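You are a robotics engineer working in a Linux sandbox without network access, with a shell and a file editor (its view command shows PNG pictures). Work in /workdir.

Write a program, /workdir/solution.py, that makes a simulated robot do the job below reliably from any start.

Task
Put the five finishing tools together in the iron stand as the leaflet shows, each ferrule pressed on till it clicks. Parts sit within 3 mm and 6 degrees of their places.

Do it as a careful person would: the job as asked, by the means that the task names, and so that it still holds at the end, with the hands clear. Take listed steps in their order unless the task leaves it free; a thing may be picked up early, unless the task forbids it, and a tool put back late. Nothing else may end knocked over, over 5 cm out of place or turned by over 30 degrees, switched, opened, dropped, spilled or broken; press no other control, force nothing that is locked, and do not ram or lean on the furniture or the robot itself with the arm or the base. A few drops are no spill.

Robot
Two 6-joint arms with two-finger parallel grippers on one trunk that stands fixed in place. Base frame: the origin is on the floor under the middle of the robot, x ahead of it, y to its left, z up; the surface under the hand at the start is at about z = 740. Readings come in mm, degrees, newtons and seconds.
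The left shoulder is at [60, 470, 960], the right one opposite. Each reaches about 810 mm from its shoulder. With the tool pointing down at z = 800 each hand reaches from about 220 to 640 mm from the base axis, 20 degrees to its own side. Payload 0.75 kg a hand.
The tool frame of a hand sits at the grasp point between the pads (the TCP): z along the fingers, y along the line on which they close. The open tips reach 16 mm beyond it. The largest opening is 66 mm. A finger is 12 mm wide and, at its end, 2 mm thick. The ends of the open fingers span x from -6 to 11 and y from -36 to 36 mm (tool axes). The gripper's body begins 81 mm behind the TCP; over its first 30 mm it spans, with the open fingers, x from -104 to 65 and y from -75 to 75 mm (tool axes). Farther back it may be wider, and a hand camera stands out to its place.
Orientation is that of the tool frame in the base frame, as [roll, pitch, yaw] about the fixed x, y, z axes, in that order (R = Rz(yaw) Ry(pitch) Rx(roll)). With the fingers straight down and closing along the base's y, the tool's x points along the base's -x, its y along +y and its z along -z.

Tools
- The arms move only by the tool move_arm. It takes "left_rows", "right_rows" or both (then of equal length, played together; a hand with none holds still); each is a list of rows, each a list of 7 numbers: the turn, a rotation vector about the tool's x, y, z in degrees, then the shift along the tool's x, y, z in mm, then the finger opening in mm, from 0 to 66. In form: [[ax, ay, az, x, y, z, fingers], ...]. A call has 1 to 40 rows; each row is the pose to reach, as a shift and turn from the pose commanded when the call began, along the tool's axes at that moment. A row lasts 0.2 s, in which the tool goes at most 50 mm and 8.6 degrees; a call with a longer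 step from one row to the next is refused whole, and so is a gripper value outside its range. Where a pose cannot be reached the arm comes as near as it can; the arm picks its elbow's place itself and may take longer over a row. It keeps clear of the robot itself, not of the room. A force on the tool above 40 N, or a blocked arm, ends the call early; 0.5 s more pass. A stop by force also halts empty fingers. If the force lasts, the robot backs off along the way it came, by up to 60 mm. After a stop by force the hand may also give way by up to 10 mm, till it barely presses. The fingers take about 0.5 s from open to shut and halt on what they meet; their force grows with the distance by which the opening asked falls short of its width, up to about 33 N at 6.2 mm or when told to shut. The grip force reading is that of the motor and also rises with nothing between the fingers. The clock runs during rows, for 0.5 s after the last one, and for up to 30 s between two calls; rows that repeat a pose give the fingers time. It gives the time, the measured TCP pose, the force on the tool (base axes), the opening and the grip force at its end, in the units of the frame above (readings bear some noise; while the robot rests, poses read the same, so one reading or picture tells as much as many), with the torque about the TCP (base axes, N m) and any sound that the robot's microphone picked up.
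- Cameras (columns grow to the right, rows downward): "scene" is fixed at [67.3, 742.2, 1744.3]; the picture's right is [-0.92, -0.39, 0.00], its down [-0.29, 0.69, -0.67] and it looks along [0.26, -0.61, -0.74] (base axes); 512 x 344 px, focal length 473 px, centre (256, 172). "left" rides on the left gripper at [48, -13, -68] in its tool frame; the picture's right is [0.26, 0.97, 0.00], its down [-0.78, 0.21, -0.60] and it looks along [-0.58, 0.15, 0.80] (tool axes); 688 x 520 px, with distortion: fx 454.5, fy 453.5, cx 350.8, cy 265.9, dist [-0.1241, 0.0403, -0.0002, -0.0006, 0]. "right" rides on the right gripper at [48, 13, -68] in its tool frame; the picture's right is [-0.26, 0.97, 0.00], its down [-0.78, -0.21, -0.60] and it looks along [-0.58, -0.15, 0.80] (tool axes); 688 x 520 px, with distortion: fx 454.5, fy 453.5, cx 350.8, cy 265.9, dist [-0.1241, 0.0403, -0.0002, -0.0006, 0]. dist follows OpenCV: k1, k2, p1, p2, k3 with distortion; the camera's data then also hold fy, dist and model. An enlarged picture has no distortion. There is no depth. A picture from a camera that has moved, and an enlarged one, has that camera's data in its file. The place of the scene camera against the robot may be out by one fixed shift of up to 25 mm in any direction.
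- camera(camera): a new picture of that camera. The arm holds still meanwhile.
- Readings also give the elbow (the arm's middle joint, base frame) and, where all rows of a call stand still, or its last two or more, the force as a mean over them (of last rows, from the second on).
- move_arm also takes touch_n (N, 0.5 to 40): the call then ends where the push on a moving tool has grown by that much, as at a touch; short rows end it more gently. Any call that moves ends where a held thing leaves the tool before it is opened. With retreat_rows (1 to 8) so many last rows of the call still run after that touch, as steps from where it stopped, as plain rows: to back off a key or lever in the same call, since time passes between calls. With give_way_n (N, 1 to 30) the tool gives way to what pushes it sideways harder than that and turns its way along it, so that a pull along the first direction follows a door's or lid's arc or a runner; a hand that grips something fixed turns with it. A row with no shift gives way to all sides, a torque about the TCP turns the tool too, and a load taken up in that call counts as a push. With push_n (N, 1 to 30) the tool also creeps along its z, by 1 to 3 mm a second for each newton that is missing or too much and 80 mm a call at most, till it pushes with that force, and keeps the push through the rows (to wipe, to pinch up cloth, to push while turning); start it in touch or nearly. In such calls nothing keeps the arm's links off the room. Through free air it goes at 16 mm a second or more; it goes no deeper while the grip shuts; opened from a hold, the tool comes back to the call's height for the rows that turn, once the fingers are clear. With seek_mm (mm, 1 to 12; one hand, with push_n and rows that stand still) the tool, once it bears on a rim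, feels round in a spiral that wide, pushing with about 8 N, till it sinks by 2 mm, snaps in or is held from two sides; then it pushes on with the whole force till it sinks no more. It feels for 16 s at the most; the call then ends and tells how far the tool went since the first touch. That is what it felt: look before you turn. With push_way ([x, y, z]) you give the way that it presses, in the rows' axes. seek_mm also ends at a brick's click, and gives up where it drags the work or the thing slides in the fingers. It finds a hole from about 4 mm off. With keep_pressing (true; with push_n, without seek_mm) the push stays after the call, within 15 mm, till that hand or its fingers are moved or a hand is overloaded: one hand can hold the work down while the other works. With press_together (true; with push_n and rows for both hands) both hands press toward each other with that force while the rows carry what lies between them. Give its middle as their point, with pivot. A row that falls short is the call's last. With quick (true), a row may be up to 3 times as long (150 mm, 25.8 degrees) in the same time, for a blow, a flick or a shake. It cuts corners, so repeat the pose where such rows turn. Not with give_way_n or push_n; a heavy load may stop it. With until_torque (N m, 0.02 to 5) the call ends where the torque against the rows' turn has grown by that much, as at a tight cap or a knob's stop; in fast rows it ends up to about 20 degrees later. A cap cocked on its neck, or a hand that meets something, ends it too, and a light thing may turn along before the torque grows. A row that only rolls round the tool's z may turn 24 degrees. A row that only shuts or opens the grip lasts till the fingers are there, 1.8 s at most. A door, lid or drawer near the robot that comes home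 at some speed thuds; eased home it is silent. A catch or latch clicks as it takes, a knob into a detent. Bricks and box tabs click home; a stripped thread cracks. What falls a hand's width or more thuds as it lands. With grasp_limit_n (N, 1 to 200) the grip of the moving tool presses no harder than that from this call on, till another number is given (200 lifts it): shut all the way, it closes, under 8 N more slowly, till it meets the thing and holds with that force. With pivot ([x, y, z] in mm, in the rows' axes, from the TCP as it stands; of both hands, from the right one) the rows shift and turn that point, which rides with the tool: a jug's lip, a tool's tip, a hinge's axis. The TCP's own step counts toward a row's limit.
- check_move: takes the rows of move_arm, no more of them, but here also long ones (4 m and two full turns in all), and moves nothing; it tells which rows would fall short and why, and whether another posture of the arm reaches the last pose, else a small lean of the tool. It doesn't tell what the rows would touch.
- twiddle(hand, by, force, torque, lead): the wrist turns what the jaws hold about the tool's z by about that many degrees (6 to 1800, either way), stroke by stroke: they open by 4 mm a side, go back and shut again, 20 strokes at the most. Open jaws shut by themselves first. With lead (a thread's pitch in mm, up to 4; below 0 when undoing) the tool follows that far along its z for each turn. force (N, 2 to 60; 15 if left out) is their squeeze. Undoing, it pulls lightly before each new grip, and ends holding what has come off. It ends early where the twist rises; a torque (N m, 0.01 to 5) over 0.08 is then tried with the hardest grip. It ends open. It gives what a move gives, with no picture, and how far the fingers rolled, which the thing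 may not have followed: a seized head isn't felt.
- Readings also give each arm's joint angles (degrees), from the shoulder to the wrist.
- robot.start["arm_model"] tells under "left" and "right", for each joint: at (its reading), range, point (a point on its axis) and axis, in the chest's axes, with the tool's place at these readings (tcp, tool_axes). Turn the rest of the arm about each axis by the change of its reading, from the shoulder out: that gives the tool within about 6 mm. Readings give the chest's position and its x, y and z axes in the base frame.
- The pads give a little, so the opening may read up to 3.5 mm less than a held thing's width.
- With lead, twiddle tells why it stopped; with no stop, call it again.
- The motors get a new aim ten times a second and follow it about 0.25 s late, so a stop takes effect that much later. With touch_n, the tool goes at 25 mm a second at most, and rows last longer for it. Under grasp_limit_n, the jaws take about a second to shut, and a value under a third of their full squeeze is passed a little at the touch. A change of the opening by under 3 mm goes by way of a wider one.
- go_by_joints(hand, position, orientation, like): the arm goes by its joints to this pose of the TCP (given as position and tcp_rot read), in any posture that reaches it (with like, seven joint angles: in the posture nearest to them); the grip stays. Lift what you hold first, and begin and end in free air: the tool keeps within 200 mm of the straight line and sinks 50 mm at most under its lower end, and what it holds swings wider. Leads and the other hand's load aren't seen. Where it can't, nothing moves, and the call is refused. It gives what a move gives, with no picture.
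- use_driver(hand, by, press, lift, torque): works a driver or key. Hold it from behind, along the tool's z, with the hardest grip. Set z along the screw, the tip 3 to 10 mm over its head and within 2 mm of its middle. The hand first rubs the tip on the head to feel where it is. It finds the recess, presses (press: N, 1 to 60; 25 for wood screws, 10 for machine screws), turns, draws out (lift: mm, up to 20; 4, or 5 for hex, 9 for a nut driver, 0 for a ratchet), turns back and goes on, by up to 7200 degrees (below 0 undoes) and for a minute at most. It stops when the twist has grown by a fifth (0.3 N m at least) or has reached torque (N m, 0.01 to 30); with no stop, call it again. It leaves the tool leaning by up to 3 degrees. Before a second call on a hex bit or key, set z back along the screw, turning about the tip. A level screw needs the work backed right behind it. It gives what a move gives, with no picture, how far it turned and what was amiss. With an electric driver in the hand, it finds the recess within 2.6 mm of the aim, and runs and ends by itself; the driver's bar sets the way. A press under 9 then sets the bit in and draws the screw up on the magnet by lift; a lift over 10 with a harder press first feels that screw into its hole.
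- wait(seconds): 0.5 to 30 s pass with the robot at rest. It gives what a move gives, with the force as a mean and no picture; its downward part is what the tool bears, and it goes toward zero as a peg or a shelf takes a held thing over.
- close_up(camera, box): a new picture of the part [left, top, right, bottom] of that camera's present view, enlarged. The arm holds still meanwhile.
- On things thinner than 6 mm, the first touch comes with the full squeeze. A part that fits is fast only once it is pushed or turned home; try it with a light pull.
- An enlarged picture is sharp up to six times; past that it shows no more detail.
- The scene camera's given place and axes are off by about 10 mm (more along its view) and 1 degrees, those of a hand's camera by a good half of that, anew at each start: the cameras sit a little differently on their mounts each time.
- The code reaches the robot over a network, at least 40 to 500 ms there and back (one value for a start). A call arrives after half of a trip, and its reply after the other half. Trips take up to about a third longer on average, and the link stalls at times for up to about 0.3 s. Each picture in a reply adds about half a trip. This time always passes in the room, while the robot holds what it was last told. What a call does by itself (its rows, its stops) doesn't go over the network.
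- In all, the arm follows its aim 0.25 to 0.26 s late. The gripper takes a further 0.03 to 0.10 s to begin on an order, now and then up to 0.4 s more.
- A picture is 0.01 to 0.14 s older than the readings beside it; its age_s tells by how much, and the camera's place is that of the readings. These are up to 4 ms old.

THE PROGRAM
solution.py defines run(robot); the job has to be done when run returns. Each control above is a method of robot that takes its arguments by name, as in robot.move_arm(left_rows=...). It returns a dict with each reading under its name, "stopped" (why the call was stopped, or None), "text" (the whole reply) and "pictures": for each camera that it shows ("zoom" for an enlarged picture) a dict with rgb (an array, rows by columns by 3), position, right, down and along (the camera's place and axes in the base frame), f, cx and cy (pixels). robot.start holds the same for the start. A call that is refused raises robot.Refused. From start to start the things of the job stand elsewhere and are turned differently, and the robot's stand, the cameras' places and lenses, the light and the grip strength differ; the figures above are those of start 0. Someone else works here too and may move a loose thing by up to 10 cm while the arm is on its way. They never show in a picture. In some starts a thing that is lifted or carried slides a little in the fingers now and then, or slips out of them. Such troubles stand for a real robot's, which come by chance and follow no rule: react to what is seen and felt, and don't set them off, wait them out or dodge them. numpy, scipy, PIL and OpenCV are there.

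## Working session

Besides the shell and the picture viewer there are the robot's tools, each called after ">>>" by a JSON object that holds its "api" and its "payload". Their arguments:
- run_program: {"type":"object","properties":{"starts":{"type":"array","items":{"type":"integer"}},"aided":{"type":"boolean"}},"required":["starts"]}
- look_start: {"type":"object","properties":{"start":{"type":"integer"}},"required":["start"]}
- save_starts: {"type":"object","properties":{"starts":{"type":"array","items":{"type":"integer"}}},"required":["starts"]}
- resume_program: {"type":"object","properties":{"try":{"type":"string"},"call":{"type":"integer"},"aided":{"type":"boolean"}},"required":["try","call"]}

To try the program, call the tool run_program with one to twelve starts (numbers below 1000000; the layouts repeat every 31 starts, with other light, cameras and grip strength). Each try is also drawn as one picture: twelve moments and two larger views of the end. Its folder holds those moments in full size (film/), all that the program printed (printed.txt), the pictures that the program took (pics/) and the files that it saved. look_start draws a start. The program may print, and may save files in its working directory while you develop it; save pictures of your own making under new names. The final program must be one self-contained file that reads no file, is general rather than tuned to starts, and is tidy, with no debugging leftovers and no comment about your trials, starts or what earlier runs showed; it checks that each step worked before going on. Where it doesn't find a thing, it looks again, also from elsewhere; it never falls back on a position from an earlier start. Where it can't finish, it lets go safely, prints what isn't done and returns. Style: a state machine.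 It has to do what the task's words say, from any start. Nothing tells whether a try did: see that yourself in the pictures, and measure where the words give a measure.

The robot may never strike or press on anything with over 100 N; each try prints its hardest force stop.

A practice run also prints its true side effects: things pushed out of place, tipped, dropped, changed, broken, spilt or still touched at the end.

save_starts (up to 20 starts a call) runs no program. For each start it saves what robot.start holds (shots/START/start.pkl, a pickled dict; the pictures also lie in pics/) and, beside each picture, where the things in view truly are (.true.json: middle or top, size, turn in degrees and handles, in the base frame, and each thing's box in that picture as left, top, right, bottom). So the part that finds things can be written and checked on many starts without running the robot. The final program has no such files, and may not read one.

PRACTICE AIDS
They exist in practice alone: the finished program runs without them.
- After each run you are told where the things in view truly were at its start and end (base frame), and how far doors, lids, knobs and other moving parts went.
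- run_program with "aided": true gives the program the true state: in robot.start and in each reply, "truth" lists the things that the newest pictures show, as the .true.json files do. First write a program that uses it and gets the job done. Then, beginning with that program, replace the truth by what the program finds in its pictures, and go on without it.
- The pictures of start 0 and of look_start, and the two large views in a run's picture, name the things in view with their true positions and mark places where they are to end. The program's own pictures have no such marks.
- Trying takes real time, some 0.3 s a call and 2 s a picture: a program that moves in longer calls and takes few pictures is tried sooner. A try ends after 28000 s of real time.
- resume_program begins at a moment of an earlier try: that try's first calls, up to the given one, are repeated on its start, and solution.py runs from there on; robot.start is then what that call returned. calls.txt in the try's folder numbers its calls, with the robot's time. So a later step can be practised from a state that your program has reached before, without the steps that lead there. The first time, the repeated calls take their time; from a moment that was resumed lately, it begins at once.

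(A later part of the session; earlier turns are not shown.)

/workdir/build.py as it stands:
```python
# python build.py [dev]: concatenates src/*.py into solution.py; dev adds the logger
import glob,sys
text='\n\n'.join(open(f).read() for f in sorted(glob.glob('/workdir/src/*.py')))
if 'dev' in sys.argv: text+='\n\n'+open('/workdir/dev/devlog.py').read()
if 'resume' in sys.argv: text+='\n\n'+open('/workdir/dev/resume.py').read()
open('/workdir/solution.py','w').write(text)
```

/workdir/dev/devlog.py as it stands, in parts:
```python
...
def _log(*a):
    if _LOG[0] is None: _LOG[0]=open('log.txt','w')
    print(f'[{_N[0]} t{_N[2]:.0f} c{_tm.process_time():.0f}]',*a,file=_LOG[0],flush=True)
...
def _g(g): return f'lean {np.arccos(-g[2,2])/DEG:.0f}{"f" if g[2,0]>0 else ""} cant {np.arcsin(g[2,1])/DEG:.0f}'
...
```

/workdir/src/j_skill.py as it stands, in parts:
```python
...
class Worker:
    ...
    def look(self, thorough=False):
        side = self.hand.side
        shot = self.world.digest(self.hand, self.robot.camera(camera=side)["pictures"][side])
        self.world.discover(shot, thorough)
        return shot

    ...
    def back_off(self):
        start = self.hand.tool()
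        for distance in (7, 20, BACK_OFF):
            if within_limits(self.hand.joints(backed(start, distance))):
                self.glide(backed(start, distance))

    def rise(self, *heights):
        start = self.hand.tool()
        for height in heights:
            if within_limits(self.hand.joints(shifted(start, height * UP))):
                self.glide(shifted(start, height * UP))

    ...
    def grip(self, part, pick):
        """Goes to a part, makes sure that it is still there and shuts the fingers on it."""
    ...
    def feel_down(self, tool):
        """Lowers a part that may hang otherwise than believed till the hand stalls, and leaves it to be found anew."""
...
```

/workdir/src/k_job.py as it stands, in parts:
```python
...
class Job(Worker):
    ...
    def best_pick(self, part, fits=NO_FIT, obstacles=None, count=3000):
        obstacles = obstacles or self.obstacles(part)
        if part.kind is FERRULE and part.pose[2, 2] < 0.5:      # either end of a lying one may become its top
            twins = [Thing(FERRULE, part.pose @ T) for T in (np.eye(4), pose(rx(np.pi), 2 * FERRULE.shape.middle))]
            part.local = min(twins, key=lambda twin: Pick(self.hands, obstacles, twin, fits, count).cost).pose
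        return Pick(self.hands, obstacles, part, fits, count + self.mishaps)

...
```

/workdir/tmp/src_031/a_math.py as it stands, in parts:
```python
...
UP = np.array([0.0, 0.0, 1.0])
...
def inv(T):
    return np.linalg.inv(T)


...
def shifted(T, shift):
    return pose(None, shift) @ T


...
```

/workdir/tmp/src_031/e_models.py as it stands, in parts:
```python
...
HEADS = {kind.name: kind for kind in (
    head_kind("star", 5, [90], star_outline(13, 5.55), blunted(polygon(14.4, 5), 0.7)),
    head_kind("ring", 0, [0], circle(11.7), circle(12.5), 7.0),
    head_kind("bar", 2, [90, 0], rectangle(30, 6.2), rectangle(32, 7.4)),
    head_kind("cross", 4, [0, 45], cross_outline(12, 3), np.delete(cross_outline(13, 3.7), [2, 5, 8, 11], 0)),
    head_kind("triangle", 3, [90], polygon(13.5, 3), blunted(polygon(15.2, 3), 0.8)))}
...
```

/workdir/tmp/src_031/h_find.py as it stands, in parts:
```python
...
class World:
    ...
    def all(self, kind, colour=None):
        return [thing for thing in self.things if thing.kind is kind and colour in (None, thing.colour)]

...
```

```bash
cd /workdir && cat > tmp/RESUME.py <<'E'
_ring=w.all(HEADS['ring'])[0]; _slot=(HEADS['ring'],1)
j.choose=lambda c=j.choose: None if _slot in j.fitted else c()
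j.open_slots=lambda o=j.open_slots: [s for s in o() if s==_slot]
j.look()
for _k in range(5):
    try:
        _p=j.best_pick(_ring,count=5000+_k)
        j.part,j.pick,j.slot=_ring,_p,_slot
        j.grip(_ring,_p); break
    except Mishap:
        j.back_off(); j.look()
h=j.hand; j.rise(8,35,60); j.look()
_true=_ring.local; _log('held',_g(inv(_true)))
# set down by feel, believed 12 mm higher in the hand than it is
_T=_ring.source@inv(_true)
j.feel_down(shifted(_T,-12*UP)); j.look()
state='choose'
E
python build.py dev resume && cat src/i_plan.py
```

```text
# ---------------------------------------------------------------------------------------------------------------------
# Planning: free room, postures, grasps and paths
# ---------------------------------------------------------------------------------------------------------------------

PARKED = np.array([0, -15, 105, 0, 90, 0]) * DEG
WITHDRAWN = {side: np.r_[waist * DEG, PARKED[1:]] for side, waist in (("left", -55), ("right", 55))}
BACK_OFF = 55.0
RELAY_COST, HOPELESS = 8.0, 85.0
NO_FIT = np.full((2, 12, 2, len(HEADINGS)), np.inf)


def cell_of(spots):
    cells = np.clip((spots - MAP_CORNER + 0.5).astype(int), 0, np.array(MAP_SIZE) - 1)
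    return cells[..., 0] * MAP_SIZE[1] + cells[..., 1]


class Obstacles:
    """The table, the leaning leaflets behind it and everything on it, as upright prisms."""

    def __init__(self, things, chart):
        self.wall = chart.wall
        heights = np.zeros(MAP_SIZE, np.uint8)
        pieces = [apply(thing.pose, piece) for thing in things for piece in thing.kind.shape.pieces]
        for piece in sorted(pieces, key=lambda piece: piece[:, 2].max()):
            outline = cv2.convexHull(np.round((piece[:, :2] - MAP_CORNER)[:, ::-1] * 8).astype(np.int32))
            top = LEVELS[np.searchsorted(LEVELS[:-1], piece[:, 2].max() - TABLE - 0.7)]
            cv2.fillConvexPoly(heights, outline, int(top), cv2.LINE_8, 3)
        heights = np.maximum(heights, chart.clutter)
        self.levels = np.intersect1d(LEVELS, np.flatnonzero(np.bincount(heights.ravel()))).astype(np.float32)
        self.gaps = np.zeros((heights.size, len(self.levels)), np.float16)
        for k, top in enumerate(self.levels):
            self.gaps[:, k] = signed_distance(heights >= top).ravel()

    def distance(self, points):
        height = points[..., 2] - TABLE
        result = 0.97 * self.wall.ravel()[cell_of(points[..., :2] - height[..., None] * [0.24, 0])].astype(float)
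        low = height < self.levels.max(initial=-100) + 80
        if low.any():
            aside = self.gaps[cell_of(points[low][:, :2])].astype(np.float32)
            above = height[low][:, None].astype(np.float32) - self.levels
            outside = np.sqrt((np.maximum(aside, 0) ** 2 + np.maximum(above, 0) ** 2).min(1))
            result[low] = np.minimum(result[low], outside + np.maximum(aside, above).min(1, initial=0))
        return result

    def room(self, tools, balls):
        """How much room is left round balls (x, y, z, radius) that ride with the tool, at each tool pose."""
        return (self.distance(apply(tools, balls[:, :3])) - balls[:, 3]).min(-1)


def headroom(tools, balls):
    """The same for the table."""
    return (tools[..., 2, :3] @ balls[:, :3].T + tools[..., 2, 3:] - balls[:, 3]).min(-1) - TABLE


def load_balls(kind, local):
    """Balls that enclose a part held at a pose in the tool's frame."""
    corners = np.concatenate([step for piece in kind.shape.pieces
                              for step in np.linspace(piece, np.roll(piece, 1, 0), 7)])
    points = corners[np.unique(np.round(corners / 4), axis=0, return_index=True)[1]]
    middle = np.linspace(corners[:, 2].min(), corners[:, 2].max(), 9)[1:-1]
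    radius = kind.width / 2
    return np.r_[np.c_[apply(local, points), np.zeros(len(points))],
                 np.c_[apply(local, middle[:, None] * UP), np.full(len(middle), radius)]]


def strain(q):
    """The cost of postures near a joint's limit, near full stretch or near a straight wrist."""
    inside = np.minimum(q - LOWEST, HIGHEST - q) / DEG
    cost = (np.maximum(0, 1 - inside / [15, 7, 30, 25, 25, 15]) ** 2).sum(-1) * 3 + 0.15 * abs(q[..., 3])
    return np.where((inside > 2).all(-1), cost, np.inf)


def backed(tools, distance):
    return tools @ pose(None, (0, 0, -distance))


def reach_cost(hand, obstacles, tools, opening, least):
    """The cost of bringing the fingers to each tool pose: posture and room, there and on the way in."""
    low = headroom(tools, gripper_balls(max(opening - 7, 0)))
    cost = np.where(low > -1.3, strain(hand.joints(tools)) + 2 * np.exp(-np.maximum(low, -2) / 1.2), np.inf)
    able = np.isfinite(cost)
    others = [strain(hand.joints(T)) for T in (backed(tools[able], BACK_OFF), shifted(tools[able], 35 * UP))]
    cost[able] += 0.2 * sum(others)
    room = np.full(cost.shape, np.inf)
    balls = gripper_balls(opening)
    for distance in (0, 10, 22, 37, BACK_OFF):
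        able = np.isfinite(cost) & (room > least)
        room[able] = np.minimum(room[able], obstacles.room(backed(tools[able], distance), balls) + 0.01 * distance)
    tightness = 6 * np.exp(-np.maximum(room, 0.5) / 1.5) + 12 * np.maximum(0.5 - room, 0)
    return np.where(room > least, cost + tightness, np.inf)


def gripping_cost(hand, obstacles, tools, width, least):
    """The same for gripping, with fingers that do not point upward; closing out of level costs extra."""
    able = (tools[..., 2, 2] < 0.15) & (abs(tools[..., 2, 1]) < 0.72)
    cost = np.full(able.shape, np.inf)
    cost[able] = reach_cost(hand, obstacles, tools[able], width + 6, least) + 10 * tools[able][:, 2, 1] ** 2
    return cost


def blindness(hand, kind, grasps):
    """The cost of a poor view of a held part's lower end. That of a handle is hidden when seen along its axis;
    the other parts need a finer aim, which suffers when it is seen across the axis."""
    cameras = grasps @ hand.mount
    across = 1 - unit(apply(grasps, PINCH) - cameras[..., :3, 3])[..., 2] ** 2
    pixels = hand.lens.project(inv(cameras)[..., :3, 3])
    unseen = np.clip(1 - np.minimum(pixels, hand.lens.size - pixels).min(-1) / 55, 0, 1)
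    return 12 * unseen + (1.5 * np.exp(-across / 0.03) if kind is HANDLE else 2.5 * across)


def fitting_costs(hand, obstacles, kind, goal):
    """The cost of fitting a part with each of its listed grasps, at the best of the turns that look alike."""
    cost = gripping_cost(hand, obstacles, goal @ kind.grasps, kind.width, 0.5) + blindness(hand, kind, kind.grasps)
    step = len(HEADINGS) // kind.fold if kind.fold else 1
    return np.min([np.roll(cost, k, -1) for k in range(0, len(HEADINGS), step)], axis=0) + kind.fouling


def aversion(part, tools):
    """The cost of tool poses that are turned much like those at which a part could not be taken."""
    return sum(4 * np.exp(6 * (np.trace(inv(failed) @ tools, axis1=1, axis2=2) - 4)) for failed in part.failed_grips)


def restable(kind, grasps):
    """Whether a part that is held so can be set down without the gripper meeting the table."""
    rests = np.concatenate([alike(kind, rest)[::1 if kind.fold else 4] for rest in kind.rests[:-1]])
    return headroom(rests[:, None] @ grasps, gripper_balls(kind.width - 1)).max(0) > -1.3


class Pick:
    """The best grasp of a part, counting what it then costs to fit it or to set it down again.
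    It is sought at random, and in a tight place ever more closely round the best finds."""

    def __init__(self, hands, obstacles, part, fits=NO_FIT, count=3000):
        self.cost, self.hand, self.obstacles, self.part = np.inf, None, obstacles, part
        relay_cost = RELAY_COST + 4 * part.relays
        for hand, fit in zip(hands, fits):
            self.search(hand, part.kind, fit, relay_cost, count)
        for hand, fit in zip(hands, NO_FIT):
            if part.kind.name in HEADS and self.cost > relay_cost + 6:
                self.search(hand, TANGS[part.kind.name], fit, relay_cost + 5, count)

    def search(self, hand, kind, fit, relay_cost, count):
        T, chance = self.part.pose, np.random.default_rng(count)
        tilt, side = chance.uniform(0, 1.25, count), chance.normal(heading(T[:3, 3] - hand.base[:3, 3]), 0.8, count)
        way = (spin(2, side) @ spin(1, np.pi - tilt))[:, :3, 2] @ T[:3, :3]
        cant = chance.choice([0, 0, 0.3, 0.7], count) * chance.uniform(-1, 1, count)
        roll = chance.integers(0, 2, count) * np.pi + cant
        angles = np.c_[np.arccos(-way[:, 2]), roll, np.arctan2(way[:, 1], way[:, 0])]
        for blur in np.array([12, 8, 5, 3, 1]) * DEG:
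            best = self.best_of(angles, 2 * blur, hand, kind, fit, relay_cost)
            if self.cost < relay_cost + 2 or not len(best):
                break
            angles = chance.normal(best.repeat(60, 0), blur)

    def best_of(self, angles, apart, hand, kind, fit, relay_cost):
        """Keeps the best of some grasps, each given by its lean, roll and heading. Tells good ones that lie apart."""
        lean, roll, around = angles.T
        flip, cant = (np.cos(roll) < 0).astype(int), wrap(roll, np.pi)
        grasps = kind.grasp(lean, roll, around)
        tools, askew = self.part.pose @ grasps, abs(grasps[:, 2, 1])
        row = abs(lean[:, None] - kind.leans).argmin(1)
        onward = fit[row, flip, np.round(around / HEADINGS[1]).astype(int) % len(HEADINGS)] + 25 * abs(cant)
        relay = relay_cost + 3 * abs(lean - kind.natural_lean)
        direct = (abs(lean - kind.leans[row]) < 4 * DEG) & (onward < relay)
        onward = np.where(direct, onward, relay) + 10 * askew + aversion(self.part, tools)
        able = (lean > kind.lean_range[0]) & (lean < kind.lean_range[1]) & (askew < kind.most_askew)
        spans, costs = kind.width + 3.5 * np.digitize(askew, [0.08, 0.3]), np.full(len(angles), np.inf)
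        for span in np.unique(spans):
            some = np.flatnonzero(able & (spans == span) & (onward < min(self.cost, costs.min() + 3)))
            least = max(-10, 0.5 - self.cost / 12)
            costs[some] = gripping_cost(hand, self.obstacles, tools[some], span, least) + onward[some]
            some = some[costs[some].argsort()]
            some, costs[some[150:]] = some[:150], np.inf
            square = kind.grasp(lean[some], flip[some] * np.pi, around[some])
            costs[some[kind.fouls(square, kind.width + 0.8) | kind.fouls(grasps[some], span + 4)]] = np.inf
            costs[some] += 25 * ~(direct[some] | restable(kind, square))
        order = costs.argsort()
        k = order[0]
        if costs[k] < self.cost:
            self.cost, self.hand, self.grasp, self.width, self.span = costs[k], hand, grasps[k], kind.width, spans[k]
        best = order[np.sort(np.unique(np.round(angles[order] / apart), axis=0, return_index=True)[1])[:16]]
        return angles[best[np.isfinite(costs[best])]]


class Shove:
    """The best of many random strokes of the shut fingers over the table that push a part to where it can be taken."""

    STEP, LONGEST, LIFT = 2.0, 80, 2.5

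    def __init__(self, hands, obstacles, part, count=30000):
        self.cost, self.obstacles, self.part = np.inf, obstacles, part
        self.body = load_balls(part.kind, np.eye(4))
        outcomes = {}
        for hand in hands:
            for cost, tool, stroke, T in self.strokes(hand, count):
                key = (*np.round(apply(T, 30 * UP)[:2] / 8), round(heading((T @ inv(part.pose))[:2, 0]) / 0.25))
                cost -= 0.15 * min(obstacles.distance(apply(T, part.kind.grip * UP)[None])[0] - 45, 0)
                outcomes[key] = min(outcomes.get(key, (np.inf,)), (cost, hand, tool, stroke, T), key=lambda way: way[0])
        for cost, hand, tool, stroke, T in sorted(outcomes.values(), key=lambda way: way[0])[:150]:
            cost += 0.4 * self.scatter(tool, stroke) if cost + RELAY_COST < self.cost else np.inf
            if cost + RELAY_COST < self.cost:
                cost += min(Pick(hands, obstacles, Thing(part.kind, T), count=1500).cost, 30 - 0.1 * norm(stroke))
                if cost < self.cost:
                    self.cost, self.hand, self.stroke, self.result = cost, hand, stroke, T
                    self.grasp = inv(part.pose) @ tool

    def starts(self, hand, count):
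        """Tool poses just over the table beside the part, with their costs."""
        part, chance = self.part, np.random.default_rng(count)
        side = chance.normal(heading(part.middle - hand.base[:3, 3]), 0.7, count)
        tools = spin(2, side) @ spin(1, np.pi - chance.uniform(0, 1.1, count)) @ spin(2, chance.uniform(-3, 3, count))
        aside = chance.uniform(-1, 1, (count, 3)) * (part.kind.shape.radius + 15)
        tools[:, :3, 3] = part.middle + aside - tools[:, :3, :3] @ PINCH
        tools[:, 2, 3] += self.LIFT - headroom(tools, gripper_balls(0))
        tools = tools[abs(self.contact(tools, part.pose)[0] + 7) < 4.5]
        for distance in (8, 18):
            tools = tools[self.contact(backed(tools, distance), part.pose)[0] < -2.5]
        costs = reach_cost(hand, self.obstacles, tools, 0, 1.0)
        chosen = np.flatnonzero(np.isfinite(costs))[:500]
        return tools[chosen], costs[chosen]

    def strokes(self, hand, count):
        """Feasible strokes: the cost of each, the tool's pose at its start, its shift, and the part's pose after it."""
        part, body, obstacles = self.part, self.body, self.obstacles
        tools, costs = (np.repeat(each, 20, 0) for each in self.starts(hand, count))
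        ways = np.tile(level(circle(1, 20), 0), (len(tools) // 20, 1))
        poses = np.tile(part.pose, (len(tools), 1, 1))
        able = np.flatnonzero((self.contact(tools, poses)[1] * ways).sum(1) > 0)
        tight = min(obstacles.room(part.pose, body), 0) - 3
        for length in np.arange(1, self.LONGEST / self.STEP + 1) * self.STEP:
            now = spin(2, np.zeros(len(able)), ways[able] * length) @ tools[able]
            depth, normal, point = self.contact(now, poses[able])
            poses[able] = self.pushed(poses[able], depth, normal, point, ways[able])
            fine = np.where(depth > 0, abs(normal[:, 2]) < 0.75, (depth > -1) | (length < 18))
            fine &= (obstacles.room(now, gripper_balls(0)) > 1) & (obstacles.room(poses[able], body) > tight)
            fine &= np.isfinite(strain(hand.joints(now)))
            for k in able[fine & (depth > 0)] if length % 6 == 0 else ():
                yield 0.2 * costs[k] + 0.02 * length, tools[k], ways[k] * length, poses[k].copy()
            able = able[fine]

    def scatter(self, tool, stroke):
        """By how many mm the outcomes of a stroke differ if the part lies a little to one side or the other."""
        way, corners = unit(stroke), self.part.kind.shape.corners
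        poses = np.array([shifted(self.part.pose, aside * np.cross(UP, way)) for aside in (-2.5, 2.5)])
        for length in np.arange(0, norm(stroke), self.STEP) + self.STEP:
            poses = self.pushed(poses, *self.contact(np.array([shifted(tool, way * length)] * 2), poses), way)
        return max(norm(apply(poses[0], corners) - apply(poses[1], corners)).max() - 8, 0)

    def contact(self, tools, poses):
        """How deep the shut fingers reach into the part's balls, and the normal and the place of that touch."""
        body = self.body
        centres = apply(inv(tools) @ poses, body[:, :3])
        beyond = centres @ SHUT_FINGERS[:, :3].T + SHUT_FINGERS[:, 3]
        depths = body[:, 3] - np.where(beyond.max(-1) > 0, norm(np.maximum(beyond, 0)), beyond.max(-1))
        rows, deepest = np.arange(len(tools)), depths.argmax(1)
        normals = unit(np.exp(np.minimum(beyond[rows, deepest], 20) / 1.5) @ SHUT_FINGERS[:, :3])
        points = centres[rows, deepest] - normals * body[deepest, 3:]
        turned = lambda vectors: np.einsum("nij,nj->ni", tools[:, :3, :3], vectors)
        return depths[rows, deepest], turned(normals), turned(points) + tools[:, :3, 3]

    def pushed(self, poses, depths, normals, points, ways):
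        """How the part slides and turns on the table as fingers that hardly slip push it out of their way."""
        kind = self.part.kind
        pivots = apply(poses, kind.shape.middle * (1.4 if kind.name in HEADS else 1))
        along = unit(unit(normals * [1, 1, 0]) + ways)
        moves = along * (np.maximum(depths, 0) / np.maximum((along * normals).sum(1), 0.5))[:, None]
        levers = np.cross(UP, points - pivots) / (0.7 * kind.shape.radius)
        turns = (levers * moves).sum(1) / (1 + norm(levers) ** 2)
        shifts = moves - levers * turns[:, None]
        return spin(2, turns / (0.7 * kind.shape.radius), pivots + shifts) @ spin(2, 0 * turns, -pivots) @ poses


def cheapest(cost, count):
    """A mask of the few lowest finite costs."""
    return np.isfinite(cost) & (cost <= np.partition(cost.ravel(), count - 1)[count - 1])


def free_spots(obstacles, count):
    """Places on the table, within reach of the hands, with room round them."""
    spots = np.array([(x, y) for x in range(260, 500, 15) for y in range(-240, 300, 15)], float)
    room = obstacles.gaps[cell_of(spots), 0].astype(float)
    score = np.minimum(room, 60) - 0.03 * abs(spots[:, 1]) - 0.02 * abs(spots[:, 0] - 350)
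    for k in range(count):
        spot = spots[score.argmax()]
        if k == 0 or score.max() > 20:
            yield spot
        score[norm(spots - spot) < 70] = 0


def resting_costs(hand, obstacles, kind, rests, grasps):
    """The cost of each grasp at each pose on the table, for each of the turns that look alike."""
    turns = alike(kind, np.eye(4))
    tools = rests[:, None, None] @ turns[:, None] @ grasps
    skew = abs(tools[..., 2, 1]) + (tools[..., 2, 2] > -0.2)
    able = skew < skew.min(1, keepdims=True) + 0.1
    able[:, np.arange(len(turns)) % 3 > 0] &= len(turns) < len(HEADINGS) or kind.name in HEADS
    cost = np.full(able.shape, np.inf)
    cost[able] = gripping_cost(hand, obstacles, tools[able], kind.width, 1.0)
    return cost


def lowest_pose(hand, obstacles, part):
    """The lowest pose over a free spot that a held part can be brought to, however it hangs in the fingers."""
    tools = np.array([spin(2, heading(spot - hand.base[:2, 3]) + side, (*spot, 0)) @ spin(1, tilt) @ spin(2, roll)
                      for spot in free_spots(obstacles, 8) for side in (-0.6, 0, 0.6)
                      for tilt in np.arange(108, 205, 4) * DEG for roll in (0, np.pi)])
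    tools[:, 2, 3] -= headroom(tools, np.r_[gripper_balls(hand.width), load_balls(part.kind, part.local)])
    poses = tools @ part.local
    heights = apply(poses, part.kind.shape.middle)[:, 2]
    return poses[(gripping_cost(hand, obstacles, tools, hand.width, 1.0) + 2 * heights).argmin()]


def plan_relay(hands, hand, now, later, kind, grasp, fits):
    """Where to set a held part down, so that a hand can fit it later: the cost, and the part's pose."""
    head = kind.name in HEADS
    rests = np.array([spin(2, turn, (*spot, 0)) @ rest for spot in free_spots(now, 8)
                      for rest in kind.rests[:-1] for turn in (HEADINGS[::3] if head else [0])])
    down = resting_costs(hand, now, kind, rests, grasp[None])[..., 0]
    able = np.isfinite(down.min(1))
    if not able.any():
        return np.inf, None
    rests, down = rests[able], down[able]
    tools = kind.rests[0] @ alike(kind, np.eye(4))[:, None, None, None] @ kind.grasps
    skew = (abs(tools[..., 2, 1]) + (tools[..., 2, 2] > -0.2)).min(0)
    distinct = np.arange(len(HEADINGS)) < len(HEADINGS) // (kind.fold or len(HEADINGS))
    onward = np.full(len(rests), 20.0)
    for other, fit in zip(hands, fits):
        chosen = cheapest(np.where(distinct, fit + 10 * skew ** 2, np.inf), 6)
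        cost = resting_costs(other, later, kind, rests, kind.grasps[chosen]).min(1) + fit[chosen]
        onward = np.minimum(onward, cost.min(1, initial=np.inf))
    best = (down.min(1) + onward).argmin()
    return down[best].min() + onward[best], alike(kind, rests[best])[down[best].argmin()]


def plan_view(hand, obstacles, point, distance, toward):
    """A posture from which the camera sees a point between the fingers, about along a direction; and its cost."""
    tilt, side, roll = np.meshgrid(np.arange(-32, 81, 8) * DEG, np.arange(-75, 76, 25) * DEG, np.arange(-2, 3) * 0.7)
    radial = heading(point - hand.base[:3, 3])
    tools = (spin(2, radial + side, point) @ spin(1, np.pi - tilt) @ spin(2, roll)).reshape(-1, 4, 4)
    eye = hand.mount[:3, 3]
    sight = unit(np.array([6, 0, 28]) - eye)
    tools = tools @ pose(None, -eye - distance * sight)
    q = hand.joints(tools)
    cost = 0.2 * strain(q) + 8 * (1 - tools[:, :3, :3] @ sight @ toward) + 0.1 * norm(q - hand.q)
    able = np.isfinite(cost)
    balls = gripper_balls(OPEN)
    room = np.minimum(obstacles.room(tools[able], balls), headroom(tools[able], balls))
    cost[able] += np.where(room > 15, 0, np.inf)
    best = np.where(np.isfinite(cost), cost, np.inf).argmin()
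    return q[best], cost[best] if np.isfinite(cost[best]) else np.inf


def plan_path(hand, obstacles, goal, balls):
    """Joint waypoints to a posture, as low as leaves room; near its ends the path may be as tight as they are."""
    def room(q):
        tools = hand.frames(q)[-1]
        return np.minimum(obstacles.room(tools, balls), headroom(tools, balls)), tools[..., :3, 3]

    ends = np.array([hand.q, goal])
    end_room, end_points = room(ends)

    def shortfall(a, b):
        left, points = room(np.linspace(a, b, int(abs(b - a) @ [55, 55, 40, 20, 20, 10]) + 3))
        wanted = (end_room - 2 + 0.12 * norm(points[:, None] - end_points)).min(1, initial=14)
        return max((wanted - left).max(), 0)

    def raised(q):
        T = hand.tool(q)
        inward = unit((hand.base - T)[:3, 3] * [1, 1, 0])
        steps = [(30, 0), (60, 0), (95, 0), (95, 50), (135, 0), (135, 60), (190, 60), (190, 140)]
        vias = [(up + back / 2, hand.joints(shifted(T, up * UP + back * inward))) for up, back in steps]
        return [(0, q, 0)] + [(cost, via, shortfall(q, via)) for cost, via in vias if within_limits(via)]

    pairs = sorted(itertools.product(raised(hand.q), raised(goal)), key=lambda pair: pair[0][0] + pair[1][0])
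    best = (np.inf, None)
    for detour in (0, 0.3, 0.6, 1):
        for (_, a, short_a), (_, b, short_b) in pairs[::-4 if detour else 1]:
            if max(short_a, short_b) < best[0]:
                middle = (a + b) / 2
                middle[1:5] += detour * (PARKED - middle)[1:5]
                path = [a, middle, b] if detour else [a, b]
                short = max(short_a, short_b, *map(shortfall, path, path[1:]))
                best = min(best, (short, [*path, goal]), key=lambda option: option[0])
                if short == 0:
                    return best[1]
    return best[1] if best[0] < 10 else None
```

>>> {"api": "resume_program", "payload": {"try": "031_start157", "call": 476}}

```text
start 157: the program ran to its end; ended at 1016 s after 108 calls; force stops 0; side effects: none; picture: runs/038_start157/film.png
truly, at the start (base frame, mm): iron tool stand middle [514.0, 38.0, 757.0], turned -91.0 degrees; red handle middle [449.0, 114.0, 785.0], turned -64.0 degrees; star head middle [606.0, -228.0, 749.0], turned -5.0 degrees; yellow handle middle [578.0, 224.0, 785.0], turned -41.0 degrees; ring head middle [257.0, -13.0, 748.0], turned 12.0 degrees; green handle middle [448.0, 230.0, 785.0], turned -108.0 degrees; bar head middle [569.0, -128.0, 746.0], turned -97.0 degrees; blue handle middle [429.0, 168.0, 785.0], turned -84.0 degrees; cross head middle [376.0, -31.0, 748.0], turned 176.0 degrees; white handle middle [415.0, 65.0, 785.0], turned 73.0 degrees; triangle head middle [509.0, -228.0, 750.0], turned 61.0 degrees; ferrule middle [339.0, 53.0, 747.0], turned -171.0 degrees; ferrule middle [580.0, 107.0, 747.0], turned -154.0 degrees; ferrule middle [377.0, 286.0, 747.0], turned -133.0 degrees; ferrule middle [358.0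, -267.0, 747.0], turned -116.0 degrees; ferrule middle [375.0, 118.0, 747.0], turned -133.0 degrees
truly, at the end (base frame, mm): iron tool stand middle [514.0, 38.0, 757.0], turned -91.0 degrees; red handle middle [516.0, 138.0, 795.0], turned -58.0 degrees; star head middle [515.0, 137.0, 845.0], turned 124.0 degrees; yellow handle middle [515.0, 88.0, 795.0], turned -147.0 degrees; ring head middle [515.0, 88.0, 845.0], turned -84.0 degrees; green handle middle [514.0, 38.0, 795.0], turned -134.0 degrees; bar head middle [304.0, 147.0, 747.0], turned 0.0 degrees; blue handle middle [513.0, -11.0, 795.0], turned 47.0 degrees; cross head middle [376.0, -31.0, 748.0], turned 176.0 degrees; white handle middle [512.0, -61.0, 795.0], turned 55.0 degrees; triangle head middle [509.0, -228.0, 750.0], turned 61.0 degrees; ferrule middle [513.0, -11.0, 833.0], turned 167.0 degrees; ferrule middle [516.0, 138.0, 833.0], turned -164.0 degrees; ferrule middle [514.0, 38.0, 833.0], turned 107.0 degrees; ferrule middle [512.0, -61.0, 833.0], turned -34.0 degrees; ferrule middle [515.0, 88.0, 833.0], turned -142.0 degrees
Not done: the green tool's bar, the blue tool's cross, the white tool's triangle
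```

```bash
cd /workdir && sed 's/ t[0-9]* c[0-9]*\]/]/' runs/038_start157/log.txt | cut -c1-140 | head -70; python build.py dev
```

```text
[0] resumed [ 0.2 -0.6  0.5 -0.1 -0.1 -0.1]
[0] resumed [ 0.1  0.1 -0.2 -0.3  0.3  0.6]
[1]  pic1 wide r bar:0.69/0.2 cros:0.83/0.1 ring:0.69/0.0
[3]  pic2 wide r ring:0.76/0.0
[4]  pic3 zoom r ring:0.68/0.0
[4]   ident ring [259.1 -11.6 748.1] 3 | 11.0 14.4 6.6 13.1 8.8
[6]  pic4 wide r ring:0.71/0.1
[11]   steer 1.0 3 [ 1.0  0.3  0.7  0.2 -0.2  0.1]
[13]   width 11.5
[17]  pic5 wide r ring*:0.76/1.1
[17] held lean 79 cant -0
[19]   press 6.0 went 5.0 [ -0.6  -1.2 -55.4  -0.3  -0.0   0.1] F [-2.4 -4.6  3.0]
[20]   press 6.0 went 4.5 [ -0.0  -1.3 -50.9  -0.2  -0.2   0.0] F [-3.5 -4.9  2.9]
[21]   press 6.0 went 3.5 [ -1.0  -2.1 -47.4  -0.3   0.0  -0.0] F [-0.6 -0.9  2.5]
[22]   press 6.0 went 4.0 [ -0.4  -1.2 -43.5  -0.1  -0.1  -0.3] F [-1.0 -2.4  2.7]
[23]   press 6.0 went 6.9 [  0.6   0.9 -36.5   0.6  -0.4  -0.2] F [-4.4 -9.7  3.7]
[24]   press 6.0 went 5.5 [ -0.0  -0.4 -31.0   0.3  -0.3  -0.2] F [-2.6 -5.6  2.1]
[25]   press 6.0 went 5.0 [ -0.3  -0.5 -26.0   0.3  -0.3  -0.1] F [-2.3 -4.7  3.7]
[26]   press 6.0 went 3.9 [ -0.7  -0.7 -22.1   0.2  -0.1  -0.2] F [-1.5 -4.9  2.7]
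[27]   press 6.0 went 5.5 [ -0.1   0.1 -16.6   0.5  -0.2  -0.2] F [-4.0 -8.6  3.3]
[28]   press 6.0 went 3.5 [ -0.3  -0.1 -13.1   0.4  -0.3  -0.2] F [ -4.9 -10.9   5.9]
[29]   press 6.0 went 1.6 [ -0.5  -0.4 -11.4   0.4  -0.2  -0.3] F [ -5.8 -12.1   8.5]
[30]   press 6.0 went -0.3 [ -1.4  -2.1 -11.7  -0.0   0.0  -0.3] F [-0.8 -3.4  8.8]
[31]   press 6.0 went -0.1 [ -1.5  -2.3 -11.8  -0.1   0.0  -0.3] F [-2.1 -4.3  8.7]
[36]   forget ring [260.7  -9.3 747.9]
[37]  pic6 wide r 
[37]   new ring [262.7 -13.8 748.0] tilt 77
[37] CHOOSE 
[37] SEARCH ["the yellow tool's ring"]
[39]  pic7 wide r stan:0.92/0.1 bar:0.82/0.1 cros:0.71/0.0 ring:0.89/0.5
[40]  pic8 zoom r cros:0.77/0.0
[40]   ident cross [379.2 -28.4 748.5] 3 | 8.5 8.8 4.8 15.8 2.2
[41]  pic9 zoom r ring:0.78/0.1
[41]   ident ring [260.1 -10.0 747.5] 1 | 4.6 5.3 4.5 5.0 4.6
[41] CHOOSE 
[41] PICK ring[260.1 -10.0 747.5] right cost 2.6 w13 lean 65f cant 0 slot
[43]  pic10 wide r bar:0.72/0.1 cros:0.88/0.3 ring:0.70/0.3
[44]  pic11 zoom r ring:0.76/0.1
[44]   ident ring [260.4  -9.8 747.7] 2 | 6.2 10.4 3.7 7.4 4.7
[46]  pic12 wide r bar:0.71/0.0 ring:0.77/0.1
[50]   steer 0.4 2 [-0.4 -0.2  0.0 -0.4  0.4 -0.2]
[52]   width 11.5
[54] WEIGH_UP 
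[55]  pic13 zoom r ring*:0.68/0.5
[55]   ident ring [260.8  -9.9 782.1] 3 | 6.9 14.5 1.9 8.6 3.3
[55]   turn cost 1.5 lean 65f cant 0 pinch at [ 0.8  0.0 29.3]
[55] FIT the yellow tool's ring
[56] STOPPED stopped in row 15 (right hand): the held thing left the tool; the commanded pose is now the measured one
[58] MISHAP travel the move was stopped
[58] RECOVER 
[58]   forget ring [445.0  55.0 838.6]
[64]  pic14 wide r stan:0.91/0.2 yell^:0.65/0.5 red^:0.70/0.5 bar:0.77/0.1 star^:0.58/0.7 cros:0.71/0.4 ferr^:0.59/0.3 ferr^:0.85/0.3
[64]   new ring [412.3  97.5 748.0] tilt 77
[64] CHOOSE 
[64] SEARCH ["the yellow tool's ring"]
[67]  pic15 wide l stan:0.86/0.2 yell^:0.80/0.6 red^:0.79/1.3 bar:0.87/0.9 cros:0.81/0.2 ferr^:0.86/0.3 ring:0.88/0.8
[68]  pic16 zoom l ring:0.77/0.5
[68]   ident ring [409.4 102.9 747.7] 1 | 4.8 5.3 4.5 5.7 4.9
[68] CHOOSE 
[68] PICK ring[409.4 102.9 747.7] left cost 3.6 w13 lean 80f cant 0 slot
[70]  pic17 wide l stan:1.00/0.0 ring:0.84/0.1
[71]  pic18 zoom l ring:0.77/0.0
[71]   ident ring [409.2 102.9 747.6] 2 | 8.2 10.5 6.4 9.3 7.3
[73]  pic19 wide l ring:0.79/0.0
[78]   steer 0.7 3 [ 0.3 -0.6 -0.6 -0.8  0.2  0.7]
[80]   width 11.4
[82] WEIGH_UP 
[83]  pic20 zoom l ring*:0.74/0.9
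[83]   ident ring [409.2 103.2 783.0] 3 | 9.9 14.9 6.5 11.5 9.3
[83]   turn cost 3.8 lean 79f cant -1 pinch at [-0.6  0.1 27.5]
```

```bash
cd /workdir && cat src/a_math.py src/b_shape.py src/c_view.py
```

```text
import itertools
from dataclasses import dataclass, replace
from functools import cached_property, lru_cache
from types import SimpleNamespace

import cv2
import numpy as np
from scipy.spatial import ConvexHull
from scipy.spatial.transform import Rotation

DEG = np.pi / 180
UP = np.array([0.0, 0.0, 1.0])
TABLE = 740.0


# ---------------------------------------------------------------------------------------------------------------------
# Rigid motions (4 x 4 matrices, mm and radians)
# ---------------------------------------------------------------------------------------------------------------------

def rot(vector):
    return cv2.Rodrigues(np.asarray(vector, float).reshape(3))[0]


def rotvec(R):
    angle = np.arccos(np.clip((np.trace(R) - 1) / 2, -1, 1))
    if angle > 3.0:
        return cv2.Rodrigues(np.ascontiguousarray(R))[0].ravel()
    return np.array([R[2, 1] - R[1, 2], R[0, 2] - R[2, 0], R[1, 0] - R[0, 1]]) / (2 * np.sinc(angle / np.pi))


def rx(a):
    c, s = np.cos(a), np.sin(a)
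    return np.array([[1, 0, 0], [0, c, -s], [0, s, c]])


def ry(a):
    c, s = np.cos(a), np.sin(a)
    return np.array([[c, 0, s], [0, 1, 0], [-s, 0, c]])


def rz(a):
    c, s = np.cos(a), np.sin(a)
    return np.array([[c, -s, 0], [s, c, 0], [0, 0, 1]])


def pose(R=None, p=(0, 0, 0)):
    T = np.eye(4)
    if R is not None:
        T[:3, :3] = R
    T[:3, 3] = p
    return T


def spin(axis, angle, origin=(0, 0, 0)):
    """Poses at one origin or many, turned about the x, y or z axis (0, 1, 2) by any array of angles."""
    i, j = (axis + 1) % 3, (axis + 2) % 3
    T = np.zeros((*np.shape(angle), 4, 4)) + np.eye(4)
    T[..., :3, 3] = origin
    T[..., i, i] = T[..., j, j] = np.cos(angle)
    T[..., j, i] = np.sin(angle)
    T[..., i, j] = -T[..., j, i]
    return T


def inv(T):
    return np.linalg.inv(T)


def apply(T, points):
    """One point or a list of points, moved by one pose or by each of many."""
    points = np.asarray(points, float)
    origin = T[..., :3, 3] if points.ndim == 1 else T[..., None, :3, 3]
    return points @ np.swapaxes(T[..., :3, :3], -1, -2) + origin


def shifted(T, shift):
    return pose(None, shift) @ T


def nudged(T, step):
    """T shifted by step[:3] and turned about its own origin by step[3:], both in the axes of its parent."""
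    return pose(rot(step[3:]) @ T[:3, :3], T[:3, 3] + step[:3])


def gap(A, B):
    """The step that nudges A onto B."""
    return np.r_[B[:3, 3] - A[:3, 3], rotvec(B[:3, :3] @ A[:3, :3].T)]


def norm(v):
    return np.linalg.norm(v, axis=-1)


def unit(v):
    return v / np.maximum(norm(v), 1e-12)[..., None]


def wrap(angle, period=2 * np.pi):
    return (angle + period / 2) % period - period / 2


def heading(v):
    return np.arctan2(v[1], v[0])


def turn_onto(a, b):
    """The least rotation that takes direction a to direction b."""
    axis = np.cross(a, b)
    return rot(unit(axis) * np.arctan2(norm(axis), a @ b))
# ---------------------------------------------------------------------------------------------------------------------
# Shapes: the edges that a camera sees, and convex hulls that hide things and bump into things
# ---------------------------------------------------------------------------------------------------------------------

def circle(radius, count=32):
    a = np.arange(count) * 2 * np.pi / count
    return radius * np.c_[np.cos(a), np.sin(a)]


def rectangle(length, width):
    return np.array([[1, -1], [1, 1], [-1, 1], [-1, -1]]) * [length / 2, width / 2]


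def level(outline, z):
    return np.c_[outline, np.full(len(outline), float(z))]


def hull_planes(points):
    planes = ConvexHull(points).equations
    return planes[np.unique(np.round(planes, 4), axis=0, return_index=True)[1]]


class Shape:
    def __init__(self):
        self.edges = np.zeros((0, 13))      # start, end, the normals of the two faces, 1 for a crease that shows
        self.hulls = []                     # each as its planes
        self.pieces = []                    # the same hulls, as their corners
        self.corners = np.zeros((0, 3))

    def add_edges(self, start, end, face1, face2, crease):
        rows = np.c_[start, end, face1, face2, np.broadcast_to(crease, len(start))]
        for row in rows[norm(end - start) > 1e-6]:
            cuts = np.linspace(row[:3], row[3:6], int(norm(row[3:6] - row[:3]) / 12) + 2)
            self.edges = np.r_[self.edges, np.c_[cuts[:-1], cuts[1:], np.tile(row[6:], (len(cuts) - 1, 1))]]

    def loft(self, rings, creases=()):
        """A skin through level rings of equally many points, with two flat ends."""
        rings = np.array(rings)
        ahead = np.roll(rings, -1, 1)
        faces = unit(np.cross(ahead[1:] - rings[:-1], rings[1:] - ahead[:-1]))
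        ends = [np.tile(UP * c, (rings.shape[1], 1)) for c in (-1, 1)]
        bands = [ends[0], *faces, ends[1]]
        for i, ring in enumerate(rings):
            self.add_edges(ring, ahead[i], bands[i], bands[i + 1], i in creases)
        for i, face in enumerate(faces):
            self.add_edges(rings[i], rings[i + 1], face, np.roll(face, 1, 0), False)
        return self

    def turned(self, profile, creases=()):
        return self.loft([level(circle(r), z) for r, z in profile], creases)

    def rim(self, radius, z, centre=(0, 0), facing=1, wall=1e-3):
        """The rim of a hole in a level face; with a wall, it also shows from within the hole."""
        ring = level(circle(radius) + centre, z)
        face = np.tile(UP * facing, (len(ring), 1))
        self.add_edges(ring, np.roll(ring, -1, 0), face, face * (1 - wall) - level(circle(wall), 0), True)
        return self

    def solid(self, *rings):
        points = np.concatenate(rings)
        self.hulls.append(hull_planes(points))
        self.pieces.append(points)
        self.corners = np.r_[self.corners, points]
        self.middle = (self.corners.min(0) + self.corners.max(0)) / 2
        self.radius = norm(self.corners - self.middle).max()
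        return self

    def turned_solid(self, profile):
        return self.solid(*[level(circle(r, 16), z) for r, z in profile])

    def hides(self, eye, points, grow):
        """Which of the points (shape frame) lie behind or inside the shape, grown by so many mm."""
        hidden = np.zeros(len(points), bool)
        rays = points - eye
        nearest = eye + rays * np.clip(rays @ (self.middle - eye) / (rays ** 2).sum(1), 0, 1)[:, None]
        near = np.flatnonzero(norm(nearest - self.middle) < self.radius + abs(grow))
        for planes in self.hulls if len(near) else ():
            rate = rays[near] @ planes[:, :3].T
            cross = (grow - planes[:, :3] @ eye - planes[:, 3]) / np.where(abs(rate) < 1e-9, 1e-9, rate)
            enter = np.where(rate < 0, cross, 0).max(1)
            leave = np.where(rate >= 0, cross, 1).min(1)
            hidden[near] |= (enter < leave) & (enter < 1) & (leave > 0)
        return hidden

    def distance(self, points):
        """A lower bound of the distance of points (shape frame) from the shape; negative inside."""
        return np.min([(points @ planes[:, :3].T + planes[:, 3]).max(-1) for planes in self.hulls], axis=0)
# ---------------------------------------------------------------------------------------------------------------------
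# Pictures
# ---------------------------------------------------------------------------------------------------------------------

PAINTS = ["other", "table", "red", "green", "blue", "yellow", "white", "wood", "dark"]      # brass counts as yellow
TABLE_TINT = np.array([-0.07, -0.23, 5.05])


def sample(image, pixels, blend=cv2.INTER_LINEAR):
    """The image's values at an array of (column, row) positions."""
    flat = np.ascontiguousarray(pixels, np.float32).reshape(-1, 2)
    count = len(flat)
    grid = np.r_[flat, np.zeros((256 - count % 256, 2), np.float32)].reshape(-1, 256, 2)
    values = cv2.remap(image, grid, None, blend, borderMode=cv2.BORDER_REPLICATE)
    return values.reshape(-1, *image.shape[2:])[:count].reshape(*pixels.shape[:-1], *image.shape[2:])


def edge_field(tone):
    """Each pixel's edge as a vector at twice the angle of its normal, nearly 1 long for a clear edge."""
    gx, gy = (cv2.Sobel(tone, -1, *order, scale=1 / 8) for order in ((1, 0), (0, 1)))
    ones = np.ones((1, 3))
    field = np.dstack([cv2.transform(gx * gx - gy * gy, ones), cv2.transform(2 * gx * gy, ones)])
    return field / (cv2.transform(gx * gx + gy * gy, ones) + 16)[..., None]


def doubled(normals):
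    return np.c_[normals[:, 0] ** 2 - normals[:, 1] ** 2, 2 * normals[:, 0] * normals[:, 1]].astype(np.float32)


def tints(rgb):
    """Each pixel as the logarithms of red over green, of blue over green and of green."""
    logs = np.log(cv2.GaussianBlur(rgb.astype(np.float32), (0, 0), 0.9) + 4)
    return cv2.transform(logs, np.array([[1.0, -1, 0], [0, -1, 1], [0, 1, 0]]))


def table_tint(tint, guess, reach):
    """The table's tint in a picture: the commonest one near a guess."""
    some = tint[::5, ::5].reshape(-1, 3)
    some = some[some[:, 2] > 4]
    for radius in np.geomspace(reach, 0.025, 4):
        near = some[norm((some[:, :2] - guess[:2]) * [1, 0.7]) < radius]
        if len(near) < 400:
            break
        guess = np.median(near, axis=0)
    return guess


def paints(tint):
    """Each pixel's index in PAINTS, from its tint less the table's."""
    a, b, light = np.moveaxis(tint, -1, 0)
    grey = (a > 0.05) & (a < 0.22) & (b > -0.17)
    warm = (a > 0.17) & (a < 0.5)
    rules = {"table": (abs(a) <= 0.05) & (b > -0.14) & (b < 0.055) & (light > -1.1),
             "red": (a > 0.55) & (b < -0.2), "green": (a < -0.2) & (b < -0.25), "blue": (a < -0.12) & (b > 0.25),
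             "yellow": warm & (b < -0.48) & (light > -1.25), "white": grey & (light > -0.5),
             "wood": warm & (b < -0.02) & (light > -0.45), "dark": light < -0.5}
    return np.select(list(rules.values()), [PAINTS.index(name) for name in rules]).astype(np.uint8)


def brassy(tint):
    """Where a tint is too deep a yellow for wood, even in the shade."""
    return tint[..., 1] < 0.75 * tint[..., 2] - 0.6


class Picture:
    """An image with its lens. The camera's frame has x to the right, y down and z along the view."""

    def __init__(self, data):
        self.rgb = np.ascontiguousarray(data["rgb"])
        self.size = np.array(self.rgb.shape[1::-1])
        self.focal = np.array([data["f"], data.get("fy", data["f"])])
        self.centre = np.array([data["cx"], data["cy"]]) - 0.5
        self.dist = np.array(data.get("dist", np.zeros(5)), float)
        u, _, v = np.linalg.svd(np.c_[data["right"], data["down"], data["along"]])
        self.given = pose(u @ v, data["position"])
        self.data = data

    @cached_property
    def tone(self):
        return np.sqrt(cv2.GaussianBlur(self.rgb.astype(np.float32), (0, 0), 0.7) + 6) * 16

    @cached_property
    def half(self):
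        lens = {key: self.data[key] / 2 for key in ("f", "fy", "cx", "cy") if key in self.data}
        return Picture({**self.data, **lens, "rgb": cv2.resize(self.rgb, None, None, 0.5, 0.5, cv2.INTER_AREA)})

    def halved(self, times):
        return self.half.halved(times - 1) if times else self

    def project(self, points):
        flat = points[..., :2] / np.maximum(points[..., 2:], 1.0)
        x, y = flat[..., 0], flat[..., 1]
        k1, k2, p1, p2, _ = self.dist
        r2 = x * x + y * y
        gain = 1 + k1 * r2 + k2 * r2 * r2
        bent = np.stack([x * gain + 2 * p1 * x * y + p2 * (r2 + 2 * x * x),
                         y * gain + 2 * p2 * x * y + p1 * (r2 + 2 * y * y)], -1)
        return bent * self.focal + self.centre

    def rays(self, pixels):
        pixels = np.asarray(pixels, float)
        rays = np.concatenate([(pixels - self.centre) / self.focal, np.ones((*pixels.shape[:-1], 1))], -1)
        for _ in range(6):
            rays[..., :2] += (pixels - self.project(rays)) / self.focal
        return unit(rays)

    def inside(self, pixels, border=3):
        return ((pixels > border) & (pixels < self.size - 1 - border)).all(-1)

    def outline(self, shape, T, spacing, exact=True):
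        """Points on the edges that show of a shape at pose T (camera frame): (shape frame), pixels, pixel normals."""
        eye = inv(T)[:3, 3]
        e = shape.edges
        facing1, facing2 = (((eye - e[:, :3]) * e[:, k:k + 3]).sum(1) > 0 for k in (6, 9))
        e = e[(facing1 != facing2) | (facing1 & (e[:, 12] > 0))]
        a, b = apply(T, e[:, :3]), apply(T, e[:, 3:6])
        ua, ub = self.project(a), self.project(b)
        length = norm(ub - ua) * (np.minimum(a[:, 2], b[:, 2]) > 15) * (self.inside(ua, -60) | self.inside(ub, -60))
        ends = np.cumsum(length)
        total = length.sum()
        marks = np.arange(spacing / 2, total, max(spacing, total / 260))
        i = np.searchsorted(ends, marks)
        points = e[i, 3:6] + ((ends[i] - marks) / length[i])[:, None] * (e[i, :3] - e[i, 3:6])
        pixels = self.project(apply(T, points))
        normals = unit(ub[i] - ua[i])[:, ::-1] * [1, -1]
        outward = self.project(apply(T, points + 0.2 * (e[i, 6:9] + e[i, 9:12]))) - pixels
        normals *= np.where((outward * normals).sum(1) < 0, -1, 1)[:, None]
        keep = self.inside(pixels)
        if exact:
            keep &= ~shape.hides(eye, points, -0.25)
        return points[keep], pixels[keep], normals[keep]

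    def edge_profile(self, pixels, normals, reach):
        """How strongly the colour changes at each whole step from -reach to reach along the normals."""
        steps = np.arange(-reach - 1, reach + 2)[None, :, None] * normals[:, None]
        along = normals[:, None, ::-1] * [1, -1]
        line = sum(sample(self.tone, pixels[:, None] + steps + k * along) for k in (-1.2, 0, 1.2)) / 3
        return norm(line[:, 2:] - line[:, :-2]) / 2

    def edge_candidates(self, pixels, normals, reach, count=4):
        """The strongest edges near each pixel: their offsets along the normal, and their strengths."""
        s = self.edge_profile(pixels, normals, reach)
        left, mid, right = s[:, :-2], s[:, 1:-1], s[:, 2:]
        peaks = np.where((mid > left) & (mid >= right), mid, 0)
        offsets = np.arange(1 - reach, reach) + 0.5 * (right - left) / np.maximum(2 * mid - left - right, 1e-3)
        best = np.argsort(-peaks, 1)[:, :count]
        return np.take_along_axis(offsets, best, 1), np.take_along_axis(peaks, best, 1)
```

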